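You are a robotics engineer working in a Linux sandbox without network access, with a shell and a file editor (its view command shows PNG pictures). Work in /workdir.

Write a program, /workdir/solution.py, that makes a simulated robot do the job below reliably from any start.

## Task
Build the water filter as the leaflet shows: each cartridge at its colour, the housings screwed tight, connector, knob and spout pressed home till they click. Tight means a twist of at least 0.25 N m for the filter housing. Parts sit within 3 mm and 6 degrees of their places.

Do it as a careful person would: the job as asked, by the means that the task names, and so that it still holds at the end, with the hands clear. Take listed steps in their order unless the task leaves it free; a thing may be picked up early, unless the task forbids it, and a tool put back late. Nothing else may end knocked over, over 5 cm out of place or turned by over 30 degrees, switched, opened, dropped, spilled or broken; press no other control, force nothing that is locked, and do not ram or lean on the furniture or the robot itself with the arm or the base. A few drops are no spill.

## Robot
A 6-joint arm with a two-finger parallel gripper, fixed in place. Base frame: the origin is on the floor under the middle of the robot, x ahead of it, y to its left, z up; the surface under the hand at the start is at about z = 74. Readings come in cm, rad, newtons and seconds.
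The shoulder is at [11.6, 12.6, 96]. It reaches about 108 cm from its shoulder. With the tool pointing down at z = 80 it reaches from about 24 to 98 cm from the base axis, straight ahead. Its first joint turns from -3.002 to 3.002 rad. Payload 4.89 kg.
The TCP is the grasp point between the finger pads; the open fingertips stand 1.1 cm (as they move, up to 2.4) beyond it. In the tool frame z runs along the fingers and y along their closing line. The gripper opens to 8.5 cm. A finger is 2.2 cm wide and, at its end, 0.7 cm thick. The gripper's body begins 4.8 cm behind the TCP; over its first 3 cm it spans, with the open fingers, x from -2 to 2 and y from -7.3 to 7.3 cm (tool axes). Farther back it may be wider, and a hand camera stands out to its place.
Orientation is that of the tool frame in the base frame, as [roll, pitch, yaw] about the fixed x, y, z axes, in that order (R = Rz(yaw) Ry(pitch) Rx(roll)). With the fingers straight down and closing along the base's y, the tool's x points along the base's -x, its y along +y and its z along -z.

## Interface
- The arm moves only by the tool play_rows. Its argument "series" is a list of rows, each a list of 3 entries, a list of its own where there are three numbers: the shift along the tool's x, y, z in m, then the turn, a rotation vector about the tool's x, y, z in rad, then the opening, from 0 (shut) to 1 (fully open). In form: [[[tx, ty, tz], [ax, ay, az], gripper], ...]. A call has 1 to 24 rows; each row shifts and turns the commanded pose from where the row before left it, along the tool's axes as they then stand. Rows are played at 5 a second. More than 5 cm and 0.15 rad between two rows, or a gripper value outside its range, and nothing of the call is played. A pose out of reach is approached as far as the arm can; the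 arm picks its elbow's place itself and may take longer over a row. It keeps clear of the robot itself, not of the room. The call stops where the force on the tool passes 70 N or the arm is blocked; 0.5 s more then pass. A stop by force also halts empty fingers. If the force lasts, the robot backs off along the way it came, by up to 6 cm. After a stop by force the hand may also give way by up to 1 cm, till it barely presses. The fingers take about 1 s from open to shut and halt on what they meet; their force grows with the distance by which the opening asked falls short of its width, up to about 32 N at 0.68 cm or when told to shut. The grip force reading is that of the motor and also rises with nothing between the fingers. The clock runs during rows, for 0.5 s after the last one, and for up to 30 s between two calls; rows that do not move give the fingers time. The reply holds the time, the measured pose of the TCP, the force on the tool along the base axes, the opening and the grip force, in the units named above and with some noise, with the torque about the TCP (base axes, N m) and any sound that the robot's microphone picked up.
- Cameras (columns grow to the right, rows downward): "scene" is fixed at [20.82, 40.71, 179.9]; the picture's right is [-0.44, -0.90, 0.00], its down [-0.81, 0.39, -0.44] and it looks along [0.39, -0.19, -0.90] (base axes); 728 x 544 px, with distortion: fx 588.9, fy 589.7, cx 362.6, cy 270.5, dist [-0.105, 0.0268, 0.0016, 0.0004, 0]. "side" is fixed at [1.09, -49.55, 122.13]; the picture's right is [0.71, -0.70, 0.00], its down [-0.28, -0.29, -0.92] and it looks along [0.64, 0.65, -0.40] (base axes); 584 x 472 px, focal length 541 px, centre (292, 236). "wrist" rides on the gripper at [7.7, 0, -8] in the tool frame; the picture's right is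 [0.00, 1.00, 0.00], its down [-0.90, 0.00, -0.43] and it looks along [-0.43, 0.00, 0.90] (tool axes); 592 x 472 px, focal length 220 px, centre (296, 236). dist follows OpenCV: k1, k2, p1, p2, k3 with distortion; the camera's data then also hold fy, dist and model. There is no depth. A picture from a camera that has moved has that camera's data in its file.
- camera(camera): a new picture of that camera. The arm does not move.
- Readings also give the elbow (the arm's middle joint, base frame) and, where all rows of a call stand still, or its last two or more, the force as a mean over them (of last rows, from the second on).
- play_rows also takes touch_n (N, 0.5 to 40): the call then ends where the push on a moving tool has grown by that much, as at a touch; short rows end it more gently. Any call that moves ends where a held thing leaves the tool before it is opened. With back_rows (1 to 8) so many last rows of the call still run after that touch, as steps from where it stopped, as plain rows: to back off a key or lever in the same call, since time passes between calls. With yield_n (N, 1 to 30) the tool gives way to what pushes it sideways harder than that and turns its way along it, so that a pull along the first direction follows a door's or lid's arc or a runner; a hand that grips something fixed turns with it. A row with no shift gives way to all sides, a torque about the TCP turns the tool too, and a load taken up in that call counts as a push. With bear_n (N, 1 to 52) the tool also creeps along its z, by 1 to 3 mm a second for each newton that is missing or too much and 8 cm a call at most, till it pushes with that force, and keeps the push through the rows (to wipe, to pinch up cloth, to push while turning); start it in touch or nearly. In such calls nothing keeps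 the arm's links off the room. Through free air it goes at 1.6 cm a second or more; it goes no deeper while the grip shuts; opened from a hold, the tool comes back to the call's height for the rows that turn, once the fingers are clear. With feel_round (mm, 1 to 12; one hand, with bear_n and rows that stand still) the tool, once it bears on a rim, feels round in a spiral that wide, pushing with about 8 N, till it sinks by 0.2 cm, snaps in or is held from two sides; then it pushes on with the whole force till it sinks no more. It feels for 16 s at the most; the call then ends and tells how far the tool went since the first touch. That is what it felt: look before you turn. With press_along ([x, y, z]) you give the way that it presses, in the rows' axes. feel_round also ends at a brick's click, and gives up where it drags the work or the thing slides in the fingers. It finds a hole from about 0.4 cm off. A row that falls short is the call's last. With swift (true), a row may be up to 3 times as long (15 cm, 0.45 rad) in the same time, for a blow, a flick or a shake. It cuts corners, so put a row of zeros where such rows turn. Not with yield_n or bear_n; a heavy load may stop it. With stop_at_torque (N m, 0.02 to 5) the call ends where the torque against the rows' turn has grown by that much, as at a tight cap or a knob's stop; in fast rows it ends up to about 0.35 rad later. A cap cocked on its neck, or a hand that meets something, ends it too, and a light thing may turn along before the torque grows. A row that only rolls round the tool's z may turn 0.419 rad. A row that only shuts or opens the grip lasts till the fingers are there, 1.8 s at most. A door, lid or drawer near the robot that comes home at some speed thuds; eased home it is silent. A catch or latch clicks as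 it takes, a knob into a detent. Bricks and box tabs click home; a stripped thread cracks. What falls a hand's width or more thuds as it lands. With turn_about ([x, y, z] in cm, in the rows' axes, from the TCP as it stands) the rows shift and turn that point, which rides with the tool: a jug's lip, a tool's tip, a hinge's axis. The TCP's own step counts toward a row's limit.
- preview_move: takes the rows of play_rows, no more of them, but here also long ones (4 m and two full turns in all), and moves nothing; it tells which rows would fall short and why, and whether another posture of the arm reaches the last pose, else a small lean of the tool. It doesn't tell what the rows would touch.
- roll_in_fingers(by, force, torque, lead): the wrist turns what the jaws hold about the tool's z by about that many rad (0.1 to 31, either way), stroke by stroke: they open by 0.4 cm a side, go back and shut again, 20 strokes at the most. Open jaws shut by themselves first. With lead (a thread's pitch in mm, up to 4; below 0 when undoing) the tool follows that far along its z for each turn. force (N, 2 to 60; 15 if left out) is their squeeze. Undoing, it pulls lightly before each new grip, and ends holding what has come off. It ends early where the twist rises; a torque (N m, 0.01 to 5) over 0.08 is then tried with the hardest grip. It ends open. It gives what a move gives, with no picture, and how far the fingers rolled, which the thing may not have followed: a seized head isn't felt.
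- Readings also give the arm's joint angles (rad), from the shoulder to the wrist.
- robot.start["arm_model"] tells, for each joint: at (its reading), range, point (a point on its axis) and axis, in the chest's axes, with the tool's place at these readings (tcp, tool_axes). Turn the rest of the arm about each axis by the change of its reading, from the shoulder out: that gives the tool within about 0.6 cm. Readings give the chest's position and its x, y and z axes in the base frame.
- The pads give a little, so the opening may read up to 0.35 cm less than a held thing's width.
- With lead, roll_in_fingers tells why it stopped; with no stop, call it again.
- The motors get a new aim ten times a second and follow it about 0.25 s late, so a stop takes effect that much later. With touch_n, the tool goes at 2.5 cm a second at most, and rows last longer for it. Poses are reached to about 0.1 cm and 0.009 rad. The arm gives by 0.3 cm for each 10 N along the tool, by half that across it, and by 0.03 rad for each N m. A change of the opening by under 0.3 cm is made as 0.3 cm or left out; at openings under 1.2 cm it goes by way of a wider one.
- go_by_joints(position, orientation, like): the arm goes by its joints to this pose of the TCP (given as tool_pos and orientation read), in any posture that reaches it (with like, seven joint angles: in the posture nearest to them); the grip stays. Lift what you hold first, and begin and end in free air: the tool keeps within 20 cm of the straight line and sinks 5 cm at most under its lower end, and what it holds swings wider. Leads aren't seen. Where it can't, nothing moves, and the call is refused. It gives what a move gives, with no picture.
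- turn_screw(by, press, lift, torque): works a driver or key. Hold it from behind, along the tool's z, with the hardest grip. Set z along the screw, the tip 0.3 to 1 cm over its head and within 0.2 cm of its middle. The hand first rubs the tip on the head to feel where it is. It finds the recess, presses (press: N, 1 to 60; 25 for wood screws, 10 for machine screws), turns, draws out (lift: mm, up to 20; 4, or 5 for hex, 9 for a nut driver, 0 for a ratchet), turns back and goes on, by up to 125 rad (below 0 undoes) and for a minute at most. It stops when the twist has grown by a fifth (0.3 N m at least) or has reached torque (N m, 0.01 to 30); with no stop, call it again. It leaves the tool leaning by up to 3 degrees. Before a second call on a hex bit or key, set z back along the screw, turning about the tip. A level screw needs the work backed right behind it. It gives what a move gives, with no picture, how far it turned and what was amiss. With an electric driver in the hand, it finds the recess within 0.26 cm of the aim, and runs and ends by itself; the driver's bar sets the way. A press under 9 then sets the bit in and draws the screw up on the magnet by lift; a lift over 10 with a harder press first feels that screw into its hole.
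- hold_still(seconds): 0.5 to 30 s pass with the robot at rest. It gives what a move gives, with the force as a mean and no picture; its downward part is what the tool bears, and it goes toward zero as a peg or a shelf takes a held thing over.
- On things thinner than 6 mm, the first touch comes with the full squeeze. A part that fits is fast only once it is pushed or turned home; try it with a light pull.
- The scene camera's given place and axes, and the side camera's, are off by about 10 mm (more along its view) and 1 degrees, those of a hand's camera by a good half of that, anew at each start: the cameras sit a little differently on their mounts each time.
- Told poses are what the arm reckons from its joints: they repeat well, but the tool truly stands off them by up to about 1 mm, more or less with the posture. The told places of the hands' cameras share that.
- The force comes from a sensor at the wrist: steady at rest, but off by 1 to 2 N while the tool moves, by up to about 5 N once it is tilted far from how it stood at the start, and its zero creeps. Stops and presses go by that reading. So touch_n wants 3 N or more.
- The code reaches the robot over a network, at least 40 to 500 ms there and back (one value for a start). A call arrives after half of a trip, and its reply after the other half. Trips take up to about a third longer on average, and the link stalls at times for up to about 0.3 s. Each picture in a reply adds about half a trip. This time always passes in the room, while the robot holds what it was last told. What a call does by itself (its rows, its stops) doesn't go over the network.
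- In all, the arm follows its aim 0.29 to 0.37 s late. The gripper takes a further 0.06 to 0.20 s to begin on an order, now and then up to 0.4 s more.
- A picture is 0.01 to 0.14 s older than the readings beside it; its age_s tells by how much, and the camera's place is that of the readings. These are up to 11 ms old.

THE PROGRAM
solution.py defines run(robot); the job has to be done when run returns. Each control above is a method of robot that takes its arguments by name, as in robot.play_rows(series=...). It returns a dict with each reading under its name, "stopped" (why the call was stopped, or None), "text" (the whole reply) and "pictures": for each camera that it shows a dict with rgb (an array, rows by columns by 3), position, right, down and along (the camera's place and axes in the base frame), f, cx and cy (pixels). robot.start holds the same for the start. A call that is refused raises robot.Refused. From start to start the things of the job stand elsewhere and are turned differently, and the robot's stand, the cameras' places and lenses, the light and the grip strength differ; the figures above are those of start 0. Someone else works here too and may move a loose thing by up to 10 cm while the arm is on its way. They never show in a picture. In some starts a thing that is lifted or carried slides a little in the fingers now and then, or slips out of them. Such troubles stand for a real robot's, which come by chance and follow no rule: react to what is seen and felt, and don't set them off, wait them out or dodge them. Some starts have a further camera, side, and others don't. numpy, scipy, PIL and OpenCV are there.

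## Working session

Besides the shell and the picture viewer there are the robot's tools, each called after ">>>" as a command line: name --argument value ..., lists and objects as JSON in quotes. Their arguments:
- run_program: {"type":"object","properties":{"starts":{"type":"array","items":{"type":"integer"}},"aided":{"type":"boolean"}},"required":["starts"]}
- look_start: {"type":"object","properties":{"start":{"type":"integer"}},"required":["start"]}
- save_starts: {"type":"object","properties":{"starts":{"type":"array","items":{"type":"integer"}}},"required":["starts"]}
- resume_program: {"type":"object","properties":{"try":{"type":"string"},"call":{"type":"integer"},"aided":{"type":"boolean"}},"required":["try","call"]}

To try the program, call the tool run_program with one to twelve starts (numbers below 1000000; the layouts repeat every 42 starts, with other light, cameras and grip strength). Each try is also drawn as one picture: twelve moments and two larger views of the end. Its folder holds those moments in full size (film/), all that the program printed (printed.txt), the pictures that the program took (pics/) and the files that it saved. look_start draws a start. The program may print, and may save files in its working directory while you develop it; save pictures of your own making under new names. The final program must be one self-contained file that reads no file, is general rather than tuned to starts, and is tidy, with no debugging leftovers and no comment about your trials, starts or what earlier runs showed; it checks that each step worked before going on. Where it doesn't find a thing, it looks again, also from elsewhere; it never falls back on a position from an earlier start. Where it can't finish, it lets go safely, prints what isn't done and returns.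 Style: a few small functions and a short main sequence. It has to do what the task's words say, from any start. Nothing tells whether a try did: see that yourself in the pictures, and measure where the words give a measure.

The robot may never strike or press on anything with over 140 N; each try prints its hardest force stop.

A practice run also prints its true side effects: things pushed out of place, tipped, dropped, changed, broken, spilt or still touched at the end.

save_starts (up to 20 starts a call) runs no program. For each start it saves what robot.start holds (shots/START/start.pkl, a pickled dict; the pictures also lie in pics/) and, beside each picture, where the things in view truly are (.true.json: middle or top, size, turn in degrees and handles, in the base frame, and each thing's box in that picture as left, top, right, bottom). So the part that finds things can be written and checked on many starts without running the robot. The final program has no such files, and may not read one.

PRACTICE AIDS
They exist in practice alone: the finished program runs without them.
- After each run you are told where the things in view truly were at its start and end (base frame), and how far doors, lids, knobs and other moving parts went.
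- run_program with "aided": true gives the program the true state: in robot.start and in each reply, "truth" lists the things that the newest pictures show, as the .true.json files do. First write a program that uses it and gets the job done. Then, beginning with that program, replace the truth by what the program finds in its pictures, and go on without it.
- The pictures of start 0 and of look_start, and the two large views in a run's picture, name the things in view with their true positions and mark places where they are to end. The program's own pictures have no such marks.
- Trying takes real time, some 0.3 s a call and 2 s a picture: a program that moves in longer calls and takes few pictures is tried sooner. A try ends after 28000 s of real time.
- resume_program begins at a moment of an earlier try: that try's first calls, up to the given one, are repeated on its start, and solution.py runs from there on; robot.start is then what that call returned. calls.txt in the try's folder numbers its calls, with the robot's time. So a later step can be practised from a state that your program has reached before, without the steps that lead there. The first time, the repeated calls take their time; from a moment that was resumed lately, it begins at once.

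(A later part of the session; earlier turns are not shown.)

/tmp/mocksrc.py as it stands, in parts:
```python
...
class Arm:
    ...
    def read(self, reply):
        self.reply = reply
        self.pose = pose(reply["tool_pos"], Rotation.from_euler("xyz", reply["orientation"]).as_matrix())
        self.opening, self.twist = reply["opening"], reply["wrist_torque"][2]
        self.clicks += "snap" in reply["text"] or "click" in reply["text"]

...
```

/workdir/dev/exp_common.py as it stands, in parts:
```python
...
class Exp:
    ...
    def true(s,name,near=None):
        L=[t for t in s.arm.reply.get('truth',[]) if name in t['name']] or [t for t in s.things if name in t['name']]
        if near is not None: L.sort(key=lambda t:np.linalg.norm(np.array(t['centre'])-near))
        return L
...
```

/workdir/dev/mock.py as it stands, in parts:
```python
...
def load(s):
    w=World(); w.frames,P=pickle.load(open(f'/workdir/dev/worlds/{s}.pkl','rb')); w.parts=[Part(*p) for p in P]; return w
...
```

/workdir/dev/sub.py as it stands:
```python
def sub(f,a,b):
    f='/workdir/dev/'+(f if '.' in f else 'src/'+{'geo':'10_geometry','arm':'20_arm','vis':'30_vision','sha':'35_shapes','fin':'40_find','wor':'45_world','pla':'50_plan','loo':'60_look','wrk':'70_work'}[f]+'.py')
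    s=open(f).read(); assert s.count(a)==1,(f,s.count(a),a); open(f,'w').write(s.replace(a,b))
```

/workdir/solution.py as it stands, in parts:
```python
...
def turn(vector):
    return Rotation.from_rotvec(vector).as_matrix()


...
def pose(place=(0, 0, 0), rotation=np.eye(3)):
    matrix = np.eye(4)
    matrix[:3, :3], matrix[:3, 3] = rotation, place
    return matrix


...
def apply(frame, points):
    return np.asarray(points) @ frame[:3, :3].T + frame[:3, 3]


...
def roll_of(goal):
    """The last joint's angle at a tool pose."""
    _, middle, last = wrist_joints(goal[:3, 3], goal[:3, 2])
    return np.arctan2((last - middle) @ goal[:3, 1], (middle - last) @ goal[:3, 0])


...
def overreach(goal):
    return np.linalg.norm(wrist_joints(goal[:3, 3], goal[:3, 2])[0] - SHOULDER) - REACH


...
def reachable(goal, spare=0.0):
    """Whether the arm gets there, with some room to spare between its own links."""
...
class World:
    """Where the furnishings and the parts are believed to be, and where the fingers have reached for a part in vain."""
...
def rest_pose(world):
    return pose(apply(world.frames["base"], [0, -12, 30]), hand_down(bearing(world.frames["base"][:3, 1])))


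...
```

```bash
cd /workdir && cat dev/src/40_find.py dev/src/45_world.py
```

```text
# ---------------------------------------------------------------- finding things

class Plan:
    """A level grid of places on the table, between two corners given in a frame."""

    def __init__(self, frame, low, high, cell):
        self.frame, self.low, self.cell = frame, np.array(low, float), cell
        x, y = np.meshgrid(np.arange(low[0], high[0], cell), np.arange(low[1], high[1], cell))
        self.points, self.shape = apply(frame, np.dstack([x, y, 0 * x])), x.shape

    def peaks(self, merit, apart, count):
        """The places and grid indices of the highest local maxima."""
        top = (merit == ndimage.maximum_filter(merit, 2 * int(apart / self.cell) + 1)) & (merit > 0)
        cells = np.argwhere(top)[np.argsort(-merit[top])[:count]]
        return [(self.points[tuple(cell)], tuple(cell)) for cell in cells]


def edge_evidence(views, plan, height):
    """How clearly the pictures get brighter at each place on a level plane, in each of 16 directions."""
    points = plan.points + height * Z
    ways = np.array([heading(angle)[:2] for angle in np.arange(16) * np.pi / 8], np.float32)
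    total, count = np.zeros((*plan.shape, 16), np.float32), np.full(plan.shape, 0.5, np.float32)
    for view in views:
        nearness = np.minimum(1, (35 / np.linalg.norm(points - view.eye, axis=2)) ** 2) * view.shows(points) if view.tool is not None \
            else view.shows(points)
        if nearness.any():
            grey = sample(cv2.GaussianBlur(view.image.mean(2), (0, 0), 1.0), view.project(points))
            slope = np.dstack(np.gradient(grey)[::-1])
            size = np.linalg.norm(slope, axis=2, keepdims=True)
            total += np.maximum(slope / (size + 1e-6) @ ways.T, 0) ** 6 * size / (size + 0.015) * nearness[..., None].astype(np.float32)
            count += nearness
    return np.moveaxis(total / count[..., None], 2, 0)


def search(wire, views, plan, yaws, count):
    """The poses on the table at which a shape's edges are best borne out."""
    points, _, outward, polarity = (part[::len(wire.edges[0]) // 90 + 1] for part in wire.edges)
    margin = int(np.linalg.norm(points[:, :2], axis=1).max() / plan.cell) + 1
    wide = Plan(plan.frame, plan.low - margin * plan.cell, plan.low + (np.array(plan.shape[::-1]) + margin) * plan.cell, plan.cell)
    levels = np.round(points[:, 2] / 0.6) * 0.6
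    evidence = {level: edge_evidence(views, wide, level) for level in set(levels)}
    merit = np.zeros((len(yaws), *plan.shape), np.float32)
    for layer, yaw in zip(merit, yaws):
        cells = np.round(points @ turn(yaw * Z).T / plan.cell).astype(int) + margin
        for (column, row, _), way, sign, level in zip(cells, outward, polarity, levels):
            facing = int(np.round((bearing(way) + yaw) * 8 / np.pi))
            for side in ([0, 8], [0], [8])[sign]:
                layer += evidence[level][(facing + side) % 16, row:row + plan.shape[0], column:column + plan.shape[1]]
    return [pose(place, plan.frame[:3, :3] @ turn(yaws[merit[:, row, column].argmax()] * Z))
            for place, (row, column) in plan.peaks(merit.max(0), 2.0, count)]


def find_wire(wire, views, plan, yaws, height_slack=0.1):
    """The best pose of a shape that stands on the table, and the share of its edges that were found."""
    slack = [1, 1, height_slack, 0.003, 0.003, 0.05]
    fits = [fit(wire, frame, views, slack)[:2] for frame in search(wire, views, plan, yaws, 3)]
    return max(fits, key=lambda result: result[1], default=(None, 0.0))


class Part:
    """A part with its pose, how well the pictures bore that out, the step in which it was fitted, how often it has
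    been in the way of that, and how far it has been screwed."""

    def __init__(self, name, frame, score=0.0):
        self.name, self.shape, self.pose, self.score = name, KINDS[name].shape, frame, score
        self.fitted, self.snags, self.turned = None, 0, 0.0

    @property
    def place(self):
        return self.pose[:3, 3]

    @property
    def axis(self):
        return self.pose[:3, 2]


class World:
    """Where the furnishings and the parts are believed to be, and where the fingers have reached for a part in vain."""

    def __init__(self):
        self.frames, self.parts, self.misses = {}, [], []

    def missing(self, name):
        return KINDS[name].count - sum(part.name == name for part in self.parts)

    def solids(self, but=None):
        fixed = [(shape, frame @ place) for name, frame in self.frames.items() for shape, place in FURNISHINGS[name][1]]
        return fixed + [(SPOUT_BOX if part.shape is SPOUT else part.shape, part.pose) for part in self.parts if part is not but]

    def room(self, points, but=None, most=1.5):
        """The distance from each point to the nearest thing other than the table."""
        low, high = points.reshape(-1, 3).min(0), points.reshape(-1, 3).max(0)
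        room = np.full(points.shape[:-1], float(most))
        for shape, frame in self.solids(but):
            back = inverse(frame)
            if shape.distance(apply(back, (low + high) / 2)) < np.linalg.norm(high - low) / 2 + most:
                room = np.minimum(room, shape.distance(apply(back, points)))
        return room

    def clearance(self, points, but=None, most=1.5):
        return np.minimum(self.room(points, but, most), points[..., 2] - self.frames["base"][2, 3])

    def vacant(self, part):
        """Whether no known part stands where a newly seen one would."""
        return all(np.linalg.norm(part.place - other.place) > 1.2 for other in self.parts)

    def off_leaflet(self, points):
        """How near some points come to the leaflet."""
        if "leaflet" not in self.frames:
            return np.inf
        block, frame = FURNISHINGS["leaflet"][1][0]
        return block.distance(apply(inverse(self.frames["leaflet"] @ frame), points)).min(initial=np.inf)

    def covers(self, place, but=None, within=9):
        """The round things around a place."""
        return [(shape, frame) for shape, frame in self.solids(but)
                if isinstance(shape, Lathe) and level_distance(frame[:3, 3], place) < within]

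    def ground(self, points):
        """The height over the table of what a part would lie on at these places."""
        height = np.zeros(points.shape[:-1])
        for name in [name for name in ("seal board", "spout board", "base") if name in self.frames]:
            block = FURNISHINGS[name][1][0][0]
            inside = (np.abs(apply(inverse(self.frames[name]), points)[..., :2]) < block.half[:2]).all(-1)
            height[inside] = 2 * block.half[2]
            if name == "seal board":
                height[inside & (np.abs(apply(inverse(self.frames[name]), points)[..., 1] + 8) < 3.2)] += RAIL
        return height


def seat_of(world, step):
    """Where the hand lets go of a step's part. A seal falls the last bit, and a housing is screwed down from there."""
    return world.frames["base"] @ pose(step.home + step.early * Z)


def tints(view, pixels):
    logs = np.log(sample(view.image, pixels) ** 2 + 0.02)
    return np.stack([logs[..., 0] - logs[..., 1], logs[..., 2] - logs[..., 1], logs.mean(-1)], -1)


def table_tint(world, view):
    """The tint that the bare table has in a picture."""
    points = Plan(pose([*view.eye[:2], TABLE]), (-36, -36), (36, 36), 1.5).points.reshape(-1, 3)
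    height = world.ground(points)
    points = points + np.outer(height, Z)
    bare = view.shows(points) & (world.room(points + 2 * Z) > 0.9) & (np.hypot(*(points - view.eye)[:, :2].T) < 1.2 * (view.eye[2] - TABLE))
    found = tints(view, view.project(points[bare])) - np.outer(height[bare], BOARD_TINT)
    warmth = found[:, 0] - found[:, 1]
    return np.median(found[warmth >= np.percentile(warmth, 30)], axis=0) if len(found) > 10 else np.array([0.25, -0.25, -1.0])


def likeness(name, tint):
    """How likely a tint beside the table's belongs to a kind of part rather than to wood."""
    kind, warmth, cast = KINDS[name], tint[..., 0] - tint[..., 1], tint[..., 0] + tint[..., 1]
    own = np.exp(-0.5 * (((tint - kind.tint) / kind.spread) ** 2).sum(-1))
    wood = np.exp(-0.5 * ((np.maximum(np.abs(warmth + 0.06) - 0.06, 0) / 0.05) ** 2 + (cast / 0.1) ** 2))
    return own / (own + wood + 0.05)


def postures(shape):
    """The ways in which a part may rest at the origin, in groups: on an end, on its side, leaning on an edge."""
    slim = shape.top - shape.bottom > 2 * shape.radius
    groups = [[pose(-shape.bottom * Z)], [along(shape.radius * Z, heading(angle)) for angle in np.arange(16) * np.pi / 16]]
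    lift = 0.42 * shape.radius - 0.9 * shape.bottom
    return groups if slim else groups + [[pose(lift * Z, turn(0.43 * heading(angle))) for angle in np.arange(8) * np.pi / 4]]


LEVELS = np.array([0.3, 0.9, 1.4, 2.0, 2.8, 4.0, 6.0, 8.0])


def colour_evidence(world, views, plan, names):
    """For each kind, how much the places at each level over the ground look like it from all sides."""
    ground = plan.points + world.ground(plan.points)[..., None] * Z
    evidence = np.zeros((len(names), len(LEVELS), *plan.shape), np.float32)
    for index, level in enumerate(LEVELS):
        points, total, count = ground + level * Z, evidence[:, index], np.full(plan.shape, 0.1)
        for view in views:
            distance = np.linalg.norm(points - view.eye, axis=2)
            seen = view.shows(points) & (distance < 2 * (view.eye[2] - TABLE))
            weight = (25 / np.maximum(distance[seen], 20)) ** 2
            tint = tints(view, view.project(points[seen])) - view.table
            count[seen] += weight
            for layer, name in zip(total, names):
                layer[seen] += weight * likeness(name, tint)
        total /= count
    return dict(zip(names, evidence))


def template_merit(shape, rest, evidence, cell):
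    """For each place: the evidence inside the upper half of a part that rests there, less that around it."""
    steps = np.arange(-16, 17) * cell
    levels = np.flatnonzero(LEVELS > 0.7 * rest[2, 3])
    z, y, x = np.meshgrid(LEVELS[levels], steps, steps, indexing="ij")
    distance = shape.distance(apply(inverse(rest), np.stack([x, y, z], -1)))
    inside = distance < 0
    used = np.flatnonzero(inside.any((1, 2)))
    gap = np.array([ndimage.distance_transform_edt(~inside[k]) * cell for k in used])
    around = (gap > 0.5) & (gap < 1.3)
    kernels = inside[used] / inside.sum() - 0.8 * around / around.sum()
    return sum(cv2.filter2D(evidence[level], -1, kernel, borderType=cv2.BORDER_REPLICATE) for level, kernel in zip(levels[used], kernels))


def colour_guesses(world, name, evidence, plan):
    """Poses at which the colours speak for a part."""
    kind, found = KINDS[name], []
    ground = plan.points + world.ground(plan.points)[..., None] * Z
    vacant = world.room(ground + 1.5 * Z) > 0
    for rests in postures(kind.shape):
        merit = np.array([template_merit(kind.shape, rest, evidence, plan.cell) for rest in rests])
        for _, (row, column) in plan.peaks(merit.max(0) * vacant - 0.08, 1.5, world.missing(name) + 2):
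            for rest in [rests[k] for k in np.argsort(-merit[:, row, column])[:2]]:
                frame = pose(ground[row, column], plan.frame[:3, :3]) @ rest
                found += [frame, frame @ FLIP][:1 + kind.shape.ends_differ]
    return found


def holder_guesses(world):
    """Poses of the spout in its holder or loose in its socket, turned any way."""
    holders = [world.frames[name] @ pose(place) for name, place in (("spout board", SPOUT_HOLDER), ("base", STEPS[-1].home)) if name in world.frames]
    return [holder @ pose(rotation=turn(yaw * Z) @ turn(0.06 * X)) for holder in holders for yaw in np.arange(0, 2 * np.pi, 0.2)]


def seat_guesses(world, name, place, span):
    """Poses of a part that rests loosely on one of its seats near a place. A seal may also hang there on one side."""
    guesses = [pose(step.home + step.early * (name == "housing") * Z) for step in STEPS if step.name == name and not step.push]
    if name == "seal":
        guesses += [pose(neck - 0.45 * Z, turn(0.27 * heading(k * np.pi / 4))) for neck in NECKS for k in range(8)]
    return [guess for guess in world.frames["base"] @ np.reshape(guesses, (-1, 4, 4)) if level_distance(guess[:3, 3], place) < span]


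def edge_maps(view):
    """For eight directions: how near each pixel is to an edge that runs across that direction."""
    down, right = np.gradient(cv2.GaussianBlur(view.image, (0, 0), 0.7), axis=(0, 1))
    size = np.sqrt((right ** 2 + down ** 2).sum(2))
    shares = [((right * np.cos(angle) + down * np.sin(angle)) ** 2).sum(2) / (size ** 2 + 1e-9) for angle in np.arange(8) * np.pi / 8]
    strengths = [np.float32(share ** 3 * size / (size + 0.015)) for share in shares]
    return np.array([cv2.GaussianBlur(cv2.dilate(strength, np.ones((3, 3))), (0, 0), 1.0) * view.free for strength in strengths])


def outline_merit(shape, rest, places, slopes, view, edges):
    """How well a shape's outline meets a picture's edges where it rests at each of many places, with a slope for each."""
    middle = places[len(places) // 2]
    points, tangents = (column[::len(column) // 40 + 1] for column in shape.outline(apply(inverse(rest), view.eye - middle))[:2])
    ways = view.project(middle + apply(rest, points + 0.01 * tangents)) - view.project(middle + apply(rest, points))
    facing = np.round(np.arctan2(ways[:, 0], -ways[:, 1]) * 8 / np.pi).astype(int) % 8
    points = places[:, None] + apply(rest, points) + (slopes @ apply(rest, points).T)[..., None] * Z
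    pixels = (view.project(points) + 0.5).clip(0, np.array(edges.shape[:0:-1]) - 1).astype(int)
    return edges[facing, pixels[..., 1], pixels[..., 0]].mean(1)


def attitudes(shape):
    """The ways in which a fallen part may have come to lie."""
    if shape is SPOUT:
        return [turn(yaw * Z) @ turn(side * np.pi / 2 * Y) for yaw in np.arange(0, 2 * np.pi, 0.07) for side in (1, -1)]
    rises = np.linspace(1, -1 if shape.ends_differ else 0, min(int(30 * (shape.top ** 2 + shape.radius ** 2)), 240))
    return [swing(Z, np.sqrt(1 - rise ** 2) * heading(2.4 * k) + rise * Z) for k, rise in enumerate(rises)]


def edge_guesses(world, shape, views, place, span):
    """Lets a shape rest in every attitude all round a place, the spout at the slope that brings it lowest. Returns the
    poses at which its outline best meets edges."""
    frame = pose([*place[:2], world.frames["base"][2, 3]])
    plan, wide = Plan(frame, (-span, -span), (span, span), 0.4), Plan(frame, (-span - 14, -span - 14), (span + 14, span + 14), 0.2)
    tops = np.max([(world.room(wide.points + level * Z) < 0) * (level + 0.1) for level in np.arange(0.1, 13, 0.2)], axis=0)
    spots, maps = plan.points.reshape(-1, 3), [edge_maps(view) for view in views]
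    grades = np.array([[x, y, 0] for x, y in product((0, -0.08, 0.08, -0.18, 0.18, -0.32, 0.32) if shape is SPOUT else (0,), repeat=2)])
    rests, tried = [pose(rotation=rotation) @ pose(-shape.core.mean(0)) for rotation in attitudes(shape)], []
    for rest in rests:
        skin = apply(rest, shape.skin)
        cells = ((spots[:, :2] + skin[:, None, :2] - wide.points[0, 0, :2]) / wide.cell + 0.5).astype(int)
        under = np.float32(tops[cells[..., 1], cells[..., 0]])
        heights = np.array([(under - np.float32(skin @ (Z + grade))[:, None]).max(0) for grade in grades])
        places, slopes = spots + np.outer(heights.min(0), Z), grades[heights.argmin(0)]
        tried.append(np.c_[places, slopes, sum(outline_merit(shape, rest, places, slopes, *seen) for seen in zip(views, maps))])
    tried = np.reshape(tried, (len(rests), *plan.shape, 7))
    return [along(tried[k, row, column, :3], Z - tried[k, row, column, 3:6]) @ rests[k]
            for _, (row, column) in plan.peaks(tried[..., 6].max(0), 0.8, 20) for k in np.argsort(-tried[:, row, column, 6])[:3]]


def near_views(views, points, count=5):
    seen = [view for view in views if view.shows(points).mean() > 0.35]
    return sorted(seen, key=lambda view: np.linalg.norm(view.eye - points.mean(0)))[:count]


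def colour_match(name, frame, views, covers=()):
    points = apply(frame, KINDS[name].shape.core)
    shown = [points[view.shows(points + 0.5 * unit(view.eye - points), covers)] for view in views]
    seen = [likeness(name, tints(view, view.project(some)) - view.table) for view, some in zip(views, shown)]
    return np.concatenate(seen).mean() if sum(map(len, seen)) else 0.0


def examine(name, guess, views, covers=(), slack=(0.7, 0.7, 0.4, 0.2, 0.2, 0.2), reaches=(6, 5, 4, 3, 2, 1.5)):
    """Fits a part near a guess, and scores it by edges and colours."""
    views = near_views(views, apply(guess, KINDS[name].shape.core))
    if not views:
        return Part(name, guess)
    frame, match, _ = fit(KINDS[name].shape, guess, views, slack, reaches, covers=covers)
    return Part(name, frame, match * np.sqrt(colour_match(name, frame, views, covers)))


def appraise(world, name, guess, views, **options):
    """Examines a part that is not yet in the world. Its score falls where it would sink into things or float, where it
    may be a drawing on the leaflet, and where it is doubtful and the fingers have missed it before."""
    views = [view for view in views if world.off_leaflet(np.linspace(guess[:3, 3], view.eye, 40)) > 0]
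    part = examine(name, guess, views, world.covers(guess[:3, 3]), **options)
    skin = apply(part.pose, part.shape.skin)
    gap = world.clearance(skin).min()
    part.score *= np.clip(1.3 + gap, 0.3, 1) * np.clip(1.5 - gap, 0.7, 1)
    if name in SHINY and world.off_leaflet(skin[skin[:, 2] > TABLE + 2]) < 1:
        part.score *= 0.4
    if part.score < 0.72 and part.shape not in (SEAL, SPOUT):
        part.score *= 0.75 ** sum(missed == name and np.linalg.norm(place - part.place) < 2.5 for missed, place in world.misses)
    return part


def best_of(parts):
    return max(parts, key=lambda part: part.score)


def straighten(world, part, views):
    """Sets a part straight that seems to rest on level ground, unless the pictures speak against that."""
    rotation, spout = part.pose[:3, :3], part.shape is SPOUT
    if spout and abs(rotation[2, 0]) > 0.95:
        rotation = swing(rotation[:, 0], rotation[2, 0] * Z) @ rotation
    elif not spout and (abs(part.axis[2]) > 0.8 or part.shape in (CAP, KNOB, COLLAR) and abs(part.axis[2]) < 0.25):
        rotation = swing(Z, unit(part.axis * (Z if abs(part.axis[2]) > 0.8 else X + Y)))
    else:
        return part
    heights = world.ground(apply(part.pose, SPOUT.skin) if spout else circle(part.place, part.shape.radius - 0.2, 16)[0])
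    height = world.frames["base"][2, 3] + heights.max() - (part.shape.skin @ rotation[2]).min() - 0.1 * spout
    if abs(part.place[2] - height) > (1.5 if spout else 0.4) or np.mean(heights == heights.max()) <= 0.5:
        return part
    level, slack = pose([*part.place[:2], height], rotation), (0.3, 0.3, 0.05, 0.002, 0.002, 0.1)
    straight = appraise(world, part.name, level, views, slack=slack, reaches=(6, 5, 4, 3, 2, 1.5)[0 if spout else 3:])
    return straight if straight.score > 0.88 * part.score else part


def polish(world, part, views):
    """The best of several fits that begin around a part's pose, either way round. A collar on its rim mirrors too much for that."""
    dice, shape = np.random.default_rng(0), part.shape
    part, middle = appraise(world, part.name, part.pose, views), pose(shape.core.mean(0) * (shape is SPOUT))
    for trial in range(1, 7) if shape is SPOUT else range(13):
        jolt = pose(dice.normal(0, 0.3, 3), turn(dice.normal(0, 0.05 if shape is SPOUT else 0.15, 3))) if trial % 12 else pose()
        guess = part.pose @ middle @ jolt @ inverse(middle)
        flipped = trial % 3 == 0 and shape.ends_differ and (shape is not COLLAR or abs(part.axis[2]) > 0.3)
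        part = best_of([part, appraise(world, part.name, guess @ FLIP if flipped else guess, views)])
    return straighten(world, part, views)


def hollowness(part, views):
    """How much darker the upper face of a cap or knob is inside the rim of its hollow than on that rim."""
    face = part.shape.top if part.axis[2] > 0 else part.shape.bottom
    inner, outer = (apply(part.pose, circle(face * Z, radius, 32)[0]) for radius in HOLLOWS[part.name])
    return np.median([tints(view, view.project(outer))[:, 2] - tints(view, view.project(inner))[:, 2] for view in views])


def best_fits(world, name, guesses, views):
    """The best distinct fits for a kind of part, one more than are missing."""
    ranked = sorted((appraise(world, name, guess, views) for guess in guesses), key=lambda part: -part.score)
    distinct = [part for k, part in enumerate(ranked) if all(np.linalg.norm(part.place - other.place) > 1.5 for other in ranked[:k])]
    likely = [part for part in distinct if part.score > 0.2 and world.vacant(part)]
    return [best_of([part, polish(world, part, views)]) for part in likely[:world.missing(name) + 1]]


def find_parts(world, views, plan, fallen=None):
    """Adds to the world the missing parts that the pictures show on a plan. Around a place, they may lie anyhow."""
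    names = [name for name in KINDS if world.missing(name)]
    evidence = colour_evidence(world, views, plan, names)
    for name in names:
        shape = KINDS[name].shape
        guesses = holder_guesses(world) if shape is SPOUT else colour_guesses(world, name, evidence[name], plan)
        found = best_fits(world, name, guesses + seat_guesses(world, name, plan.frame[:3, 3], 20), views)
        if fallen is not None and all(part.score < 0.65 for part in found):
            found += best_fits(world, name, edge_guesses(world, shape, views, fallen, 15), views)
        for part in sorted(found, key=lambda option: -option.score):
            if part.score > (0.35 if fallen is None or shape is SPOUT else 0.45) and world.missing(name) and world.vacant(part):
                world.parts.append(part)
```

```bash
cd /workdir && cat dev/src/*.py > /tmp/final.py && python3 -m pyflakes /tmp/final.py; python3 - <<'E'
import ast,re
src=open('/tmp/final.py').read()
t=ast.parse(src)
names=[]
for n in ast.walk(t):
    if isinstance(n,(ast.FunctionDef,ast.ClassDef)): names.append(n.name)
for n in t.body:
    if isinstance(n,ast.Assign):
        for g in n.targets:
            names+= [m.id for m in ast.walk(g) if isinstance(m,ast.Name)]
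print([n for n in set(names) if len(re.findall(r'\b'+n+r'\b',src))<2])
print(sorted([(n.end_lineno-n.lineno+1,n.name) for n in ast.walk(t) if isinstance(n,ast.FunctionDef)])[-8:])
print(max(map(len,src.split('\n'))), len(src))
E
grep -n "#" /tmp/final.py | grep -v -- "-----"; grep -n -i -E "print|open\(|pickle|truth|\.json" /tmp/final.py
```

```text
[]
[(18, 'play'), (19, 'edge_guesses'), (20, 'ways_on'), (21, 'inspect'), (21, 'pick'), (24, 'stance_costs'), (26, 'fit'), (26, 'plan_grasp')]
149 100259
551:# Places on the filter's base, whose x runs from the IN port to the knob and whose y points to its back.
568:# The things that stay where they are: their edges, and their solids as (shape, pose).
600:# Each kind of part: how many there are, its shape, the width that the jaws take, the stretches of its axis where they
601:# take it, and its tint beside the table's with the spread of that tint: (log red/green, log blue/green, log brightness).
619:# The leaflet's steps in their order: the part, where its origin ends on the base, how far above that the hand brings
620:# it, how far before that it enters, and the push that sends it home.
1015:SETTLING = 0.4  # How far a flat part may have to fall where the fingers reach the table before it.
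1920:            print(f"Stopped because {reason}.")
1922:    print(f"Not done: {', '.join(step.name for step in left)}." if left else "The filter is built.")
python3.13: No module named pyflakes
```

```bash
cd /workdir && cat > dev/lint.py <<'E'
import sys, ast, symtable, builtins, dis, types
src=open(sys.argv[1]).read()
top=symtable.symtable(src,'s','exec')
defined={s.get_name() for s in top.get_symbols() if s.is_assigned() or s.is_imported() or s.is_namespace()}
code=compile(src,'s','exec'); used=set()
def walk(c):
    loads=set(); stores=set()
    for i in dis.get_instructions(c):
        v=i.argval
        if i.opname in('LOAD_GLOBAL','LOAD_NAME'):
            used.add(v)
            if v not in defined and not hasattr(builtins,v) and c.co_flags&1: print('undefined',c.co_name,v)
        vs=v if isinstance(v,tuple) else (v,)
        if i.opname=='STORE_FAST_LOAD_FAST': stores.add(v[0]); loads.add(v[1])
        elif 'LOAD_FAST' in i.opname and i.opname!='LOAD_FAST_AND_CLEAR' or i.opname in('LOAD_DEREF','LOAD_CLOSURE'): loads|=set(vs)
        elif 'STORE_FAST' in i.opname: stores|=set(vs)
    args=set(c.co_varnames[:c.co_argcount+c.co_kwonlyargcount])
    un=(stores|args)-loads-set(c.co_cellvars)-{'_','self'}
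    if un and c.co_flags&1: print('unused',c.co_name,un)
    for k in c.co_consts:
        if isinstance(k,types.CodeType): walk(k)
walk(code)
print('unused globals',defined-used)
t=ast.parse(src)
attrs_set={n.attr for n in ast.walk(t) if isinstance(n,ast.Attribute) and isinstance(n.ctx,ast.Store)}
attrs_get={n.attr for n in ast.walk(t) if isinstance(n,ast.Attribute) and isinstance(n.ctx,ast.Load)}
print('attrs never read',attrs_set-attrs_get)
meth={f.name for c in t.body if isinstance(c,ast.ClassDef) for f in c.body if isinstance(f,ast.FunctionDef)}
print('methods never used',meth-attrs_get)
# arity of calls to top-level functions
fs={f.name:f for f in t.body if isinstance(f,ast.FunctionDef)}
for n in ast.walk(t):
    if isinstance(n,ast.Call) and isinstance(n.func,ast.Name) and n.func.id in fs and not any(isinstance(a,ast.Starred) for a in n.args) and all(k.arg for k in n.keywords):
        a=fs[n.func.id].args; names=[x.arg for x in a.args]; need=len(names)-len(a.defaults)
        got=set(names[:len(n.args)])|{k.arg for k in n.keywords}
        if (len(n.args)>len(names) and not a.vararg) or not set(names[:need])<=got: print('arity',n.lineno,n.func.id)
E
python3 dev/lint.py /tmp/final.py; grep -h BUG runs/02[012]_start*/printed.txt | head; cat dev/src/30_vision.py | sed -n 1,150p
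```

```text
unused outline {'eye'}
unused globals {'place', 'neck', 'a', 'z', 'radius', 'y', 'run', 'filling', 'hole', 'x'}
attrs never read set()
methods never used set()


# ---------------------------------------------------------------- pictures and outline fitting

PALM_EDGE = np.array([2.0, 0.0, -4.8])


def gripper_links(opening):
    """The gripper's links on the +y side as (y0, z0, y1, z1, radius, half width in x), in the tool frame."""
    y, tip = opening / 2, tip_depth(opening)
    swung = np.arcsin((y - 0.57) / 5.75)
    knuckle = (3.06 + 3.18 * np.cos(0.57 - swung), -8.35 + 3.18 * np.sin(0.57 - swung))
    return [(y + 0.37, tip - 0.37, y + 0.37, tip - 3.75, 0.37, 1.1),
            (y + 0.7, tip - 2.6, y + 2.55, tip - 5.1, 0.55, 1.4),
            (y + 2.55, tip - 5.1, *knuckle, 0.6, 1.4),
            (*knuckle, 3.06, -8.35, 0.6, 1.4),
            (y + 0.75, tip - 4.45, 1.32, -7.75, 0.6, 1.95)]


def link_corners(opening):
    for y0, z0, y1, z1, radius, width in gripper_links(opening):
        way = unit(np.array([0, y1 - y0, z1 - z0])) * radius
        across = np.cross(X, way)
        ends = [np.array([0, y0, z0]) - way, np.array([0, y1, z1]) + way]
        corners = np.array([end + a * across + b * width * X for end in ends for a in (1, -1) for b in (1, -1)])
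        yield corners
        yield corners * [1, -1, 1]


def camera_pose(picture):
    axes = np.array([picture["right"], picture["down"], picture["along"]]).T
    return pose(picture["position"], Rotation.from_matrix(axes).as_matrix())


class View:
    """A picture with its camera. For the hand's camera, the tool pose, the mount and the opening are given."""

    def __init__(self, picture, tool=None, mount=None, opening=0.0):
        self.focal = np.array([picture["f"], picture.get("fy", picture["f"])])
        self.centre = np.array([picture["cx"], picture["cy"]]) - 0.5
        self.rgb = np.ascontiguousarray(picture["rgb"])
        if "dist" in picture:
            matrix = np.array([[self.focal[0], 0, self.centre[0]], [0, self.focal[1], self.centre[1]], [0, 0, 1]])
            self.rgb = cv2.undistort(self.rgb, matrix, np.array(picture["dist"], float))
        self.image = cv2.GaussianBlur(np.sqrt(self.rgb.astype(np.float32) / 255), (0, 0), 0.6)
        self.tool, self.opening = tool, opening
        self.place(camera_pose(picture) if tool is None else tool @ mount)

    def place(self, camera):
        self.pose, self.eye = camera, camera[:3, 3]
        self.free = np.ones(self.rgb.shape[:2], np.uint8)
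        if self.tool is not None:
            for corners in link_corners(self.opening):
                hull = cv2.convexHull(self.project(apply(self.tool, corners)).clip(-3000, 3000).astype(np.int32))
                cv2.fillConvexPoly(self.free, hull, 0)
            self.free = cv2.erode(self.free, np.ones((7, 7), np.uint8))

    def project(self, points):
        local = (points - self.eye) @ self.pose[:3, :3]
        return local[..., :2] / np.maximum(local[..., 2:], 0.3) * self.focal + self.centre

    def shows(self, points, covers=()):
        """Which points lie in the picture, and neither behind the fingers nor behind one of the covers."""
        pixels, size = self.project(points), np.array(self.rgb.shape[1::-1])
        inside = ((pixels > 3) & (pixels < size - 4)).all(-1)
        column, row = np.moveaxis(pixels.clip(0, size - 1).astype(int), -1, 0)
        clear = self.free[row, column] > 0
        if self.tool is not None:
            clear |= np.abs(apply(inverse(self.tool), points)[..., 1]) < self.opening / 2 - 0.1
            clear &= row < self.project(apply(self.tool, PALM_EDGE))[1]
        for shape, place in covers:
            clear &= ~shape.hides(apply(inverse(place), points), apply(inverse(place), self.eye))
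        return inside & clear


def sample(image, pixels, method=cv2.INTER_LINEAR):
    """The image's values at an array of pixels of any shape."""
    flat = pixels.reshape(-1, 2).astype(np.float32)
    count = len(flat)
    flat = np.resize(flat, (count // 1024 + 1, 1024, 2)) if count else np.zeros((1, 1, 2), np.float32)
    values = cv2.remap(image, flat, None, method, borderMode=cv2.BORDER_REPLICATE)
    return values.reshape(-1, *image.shape[2:])[:count].reshape(*pixels.shape[:-1], *image.shape[2:])


def circle(centre, radius, count):
    """Points of a level circle and their outward directions."""
    angles = (np.arange(count) + 0.5) * 2 * np.pi / count
    outward = np.c_[np.cos(angles), np.sin(angles), np.zeros(count)]
    return np.asarray(centre) + radius * outward, outward


def find_edges(view, points, tangents, outward, polarity, reach):
    """For each outline point: the normal in the picture, the offset along it to the best edge, and its strength."""
    pixels = view.project(points)
    way = unit(view.project(points + 0.01 * tangents) - pixels)
    normal = way[:, ::-1] * [1, -1]
    normal *= np.where(((view.project(points + 0.01 * outward) - pixels) * normal).sum(1) < 0, -1, 1)[:, None]
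    steps = np.arange(-reach - 0.75, reach + 0.76, 0.25)
    lines = pixels[:, None] + steps[:, None] * normal[:, None]
    colours = sum(sample(view.image, lines + k * way[:, None], cv2.INTER_CUBIC) for k in (-1, 0, 1)) / 3
    slope, steps = colours[:, 4:] - colours[:, :-4], steps[2:-2]
    strength = np.linalg.norm(slope, axis=2) * (slope.sum(2) * polarity[:, None] >= 0)
    peaks = (strength[:, 1:-1] >= strength[:, :-2]) & (strength[:, 1:-1] > strength[:, 2:])
    merit = peaks * np.sqrt(strength[:, 1:-1]) * np.exp(-0.7 * (steps[1:-1] / reach) ** 2)
    best, index = merit.argmax(1) + 1, np.arange(len(points))
    before, peak, after = (strength[index, best + k] for k in (-1, 0, 1))
    offset = steps[best] + np.clip(0.125 * (before - after) / (before - 2 * peak + after - 1e-9), -0.25, 0.25)
    return normal, offset, peak * (merit.max(1) > 0)


def edge_equations(shape, frame, view, reach, covers=()):
    """Offsets to the outline's edges in pixels, their weights, and their slopes for moves of thing and camera."""
    points, tangents, outward, polarity = shape.outline(apply(inverse(frame), view.eye))
    seen = view.shows(apply(frame, points), covers)
    points, rotation = apply(frame, points[seen]), frame[:3, :3]
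    normal, offset, strength = find_edges(view, points, tangents[seen] @ rotation.T, outward[seen] @ rotation.T, polarity[seen], reach)
    local = apply(inverse(view.pose), points)
    slope = normal * view.focal / local[:, 2:]
    slope = np.c_[slope, -(slope * local[:, :2]).sum(1) / local[:, 2]]
    moved = slope @ view.pose[:3, :3].T
    slopes = np.c_[moved, np.cross(points - frame[:3, 3], moved), -slope, -np.cross(local, slope)]
    return offset, np.clip((strength - 0.008) / 0.04, 0, 1), slopes


def fit(shape, frame, views, slack, reaches=(5, 4, 3, 2, 1.5, 1.5), mount=None, covers=()):
    """Moves a shape until its outline lies on the pictures' edges.

    slack tells how far it may shift and turn about the base axes, as six standard deviations or as a covariance.
    With a mount, the hand camera's place is fitted too. covers are round things, as (shape, pose), that may hide
    edges. Returns the pose, the share of the outline that lies on edges, and the mount.
    """
    stiffness = np.diag(np.r_[np.zeros(6), [1.0] * 3, [2500.0] * 3] * (1 if mount is not None else 1e12))
    stiffness[:6, :6] = np.linalg.inv(slack if np.ndim(slack) == 2 else np.diag(np.square(slack)))
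    total, match = np.zeros(12), 0.0
    for reach in reaches:
        offset, weight, slopes = map(np.concatenate, zip(*(edge_equations(shape, frame, view, reach, covers) for view in views)))
        if len(offset) < 12:
            return frame, 0.0, mount
        change = np.zeros(12)
        for scale in np.array([1, 0.5, 0.3, 0.3]) * reach:
            trust = 0.5 * weight / (1 + ((offset - slopes @ change) / scale) ** 2) ** 2
            change = np.linalg.solve(slopes.T @ (slopes * trust[:, None]) + stiffness, slopes.T @ (trust * offset) - stiffness @ total)
        total += change
        match = np.mean(weight * (np.abs(offset - slopes @ change) < 0.9))
        frame = pose(frame[:3, 3] + change[:3], turn(change[3:6]) @ frame[:3, :3])
        if mount is not None:
            mount = mount @ pose(change[6:9], turn(change[9:]))
            for view in views:
                view.place(view.tool @ mount)
    return frame, match, mount
```

```bash
cd /workdir && cp -r dev/src dev/old/src_run022 && cd dev && python3 - <<'E'
from sub import sub
sub('pla','return pose(apply(world.frames["base"], [0, -12, 30]),','return pose(apply(world.frames["base"], [16, -14, 30]),')
E
cd /workdir && cat dev/src/*.py > solution.py && python3 - <<'E'
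import json,glob,numpy as np, solution as S
bad=[];info=[]
for s in range(42):
    b=None
    for f in glob.glob(f'shots/{s}/**/*.true.json',recursive=True):
        d=json.load(open(f)); d=d if isinstance(d,list) else d.get('things',d)
        for t in d:
            if t['name']=='filter base': b=t
    if b is None: print('no base',s); continue
    yaw=[v for k,v in b.items() if 'turn' in k or 'yaw' in k][0]
    w=S.World(); w.frames['base']=S.pose([*b['centre'][:2],74],S.turn(np.radians(yaw)*S.Z))
    r=S.rest_pose(w); info.append((np.hypot(*r[:2,3]),S.roll_of(r),S.overreach(r)))
    if not S.reachable(r,1): bad.append(s)
print(bad,np.min(info,0),np.max(info,0),len(info))
E
python3 dev/lint.py solution.py; cd dev; timeout 300 python3 mock.py 3 2>&1 | tail -3; cd ..; grep -c "hooks\|pickle" solution.py; md5sum solution.py; cat dev/src/*.py | md5sum
```

```text
[] [ 41.06761402  -1.08254817 -41.53290146] [ 65.30307515   0.27475806 -21.78731172] 42
unused outline {'eye'}
unused globals {'radius', 'place', 'x', 'hole', 'filling', 'run', 'neck', 'a', 'y', 'z'}
attrs never read set()
methods never used set()
The filter is built.
3 sim 814 calls 335 pics 102 cpu 43 mine:up c16 b57 l34 | (7s 3) | (7s 3) | conn:seat c14 b-50 l42n | coll:seat c5 b-10 l19 | spou:seat c3 b-28 l32
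0
67a317185494a444e5eae2b13b49c10e  solution.py
67a317185494a444e5eae2b13b49c10e  -
```

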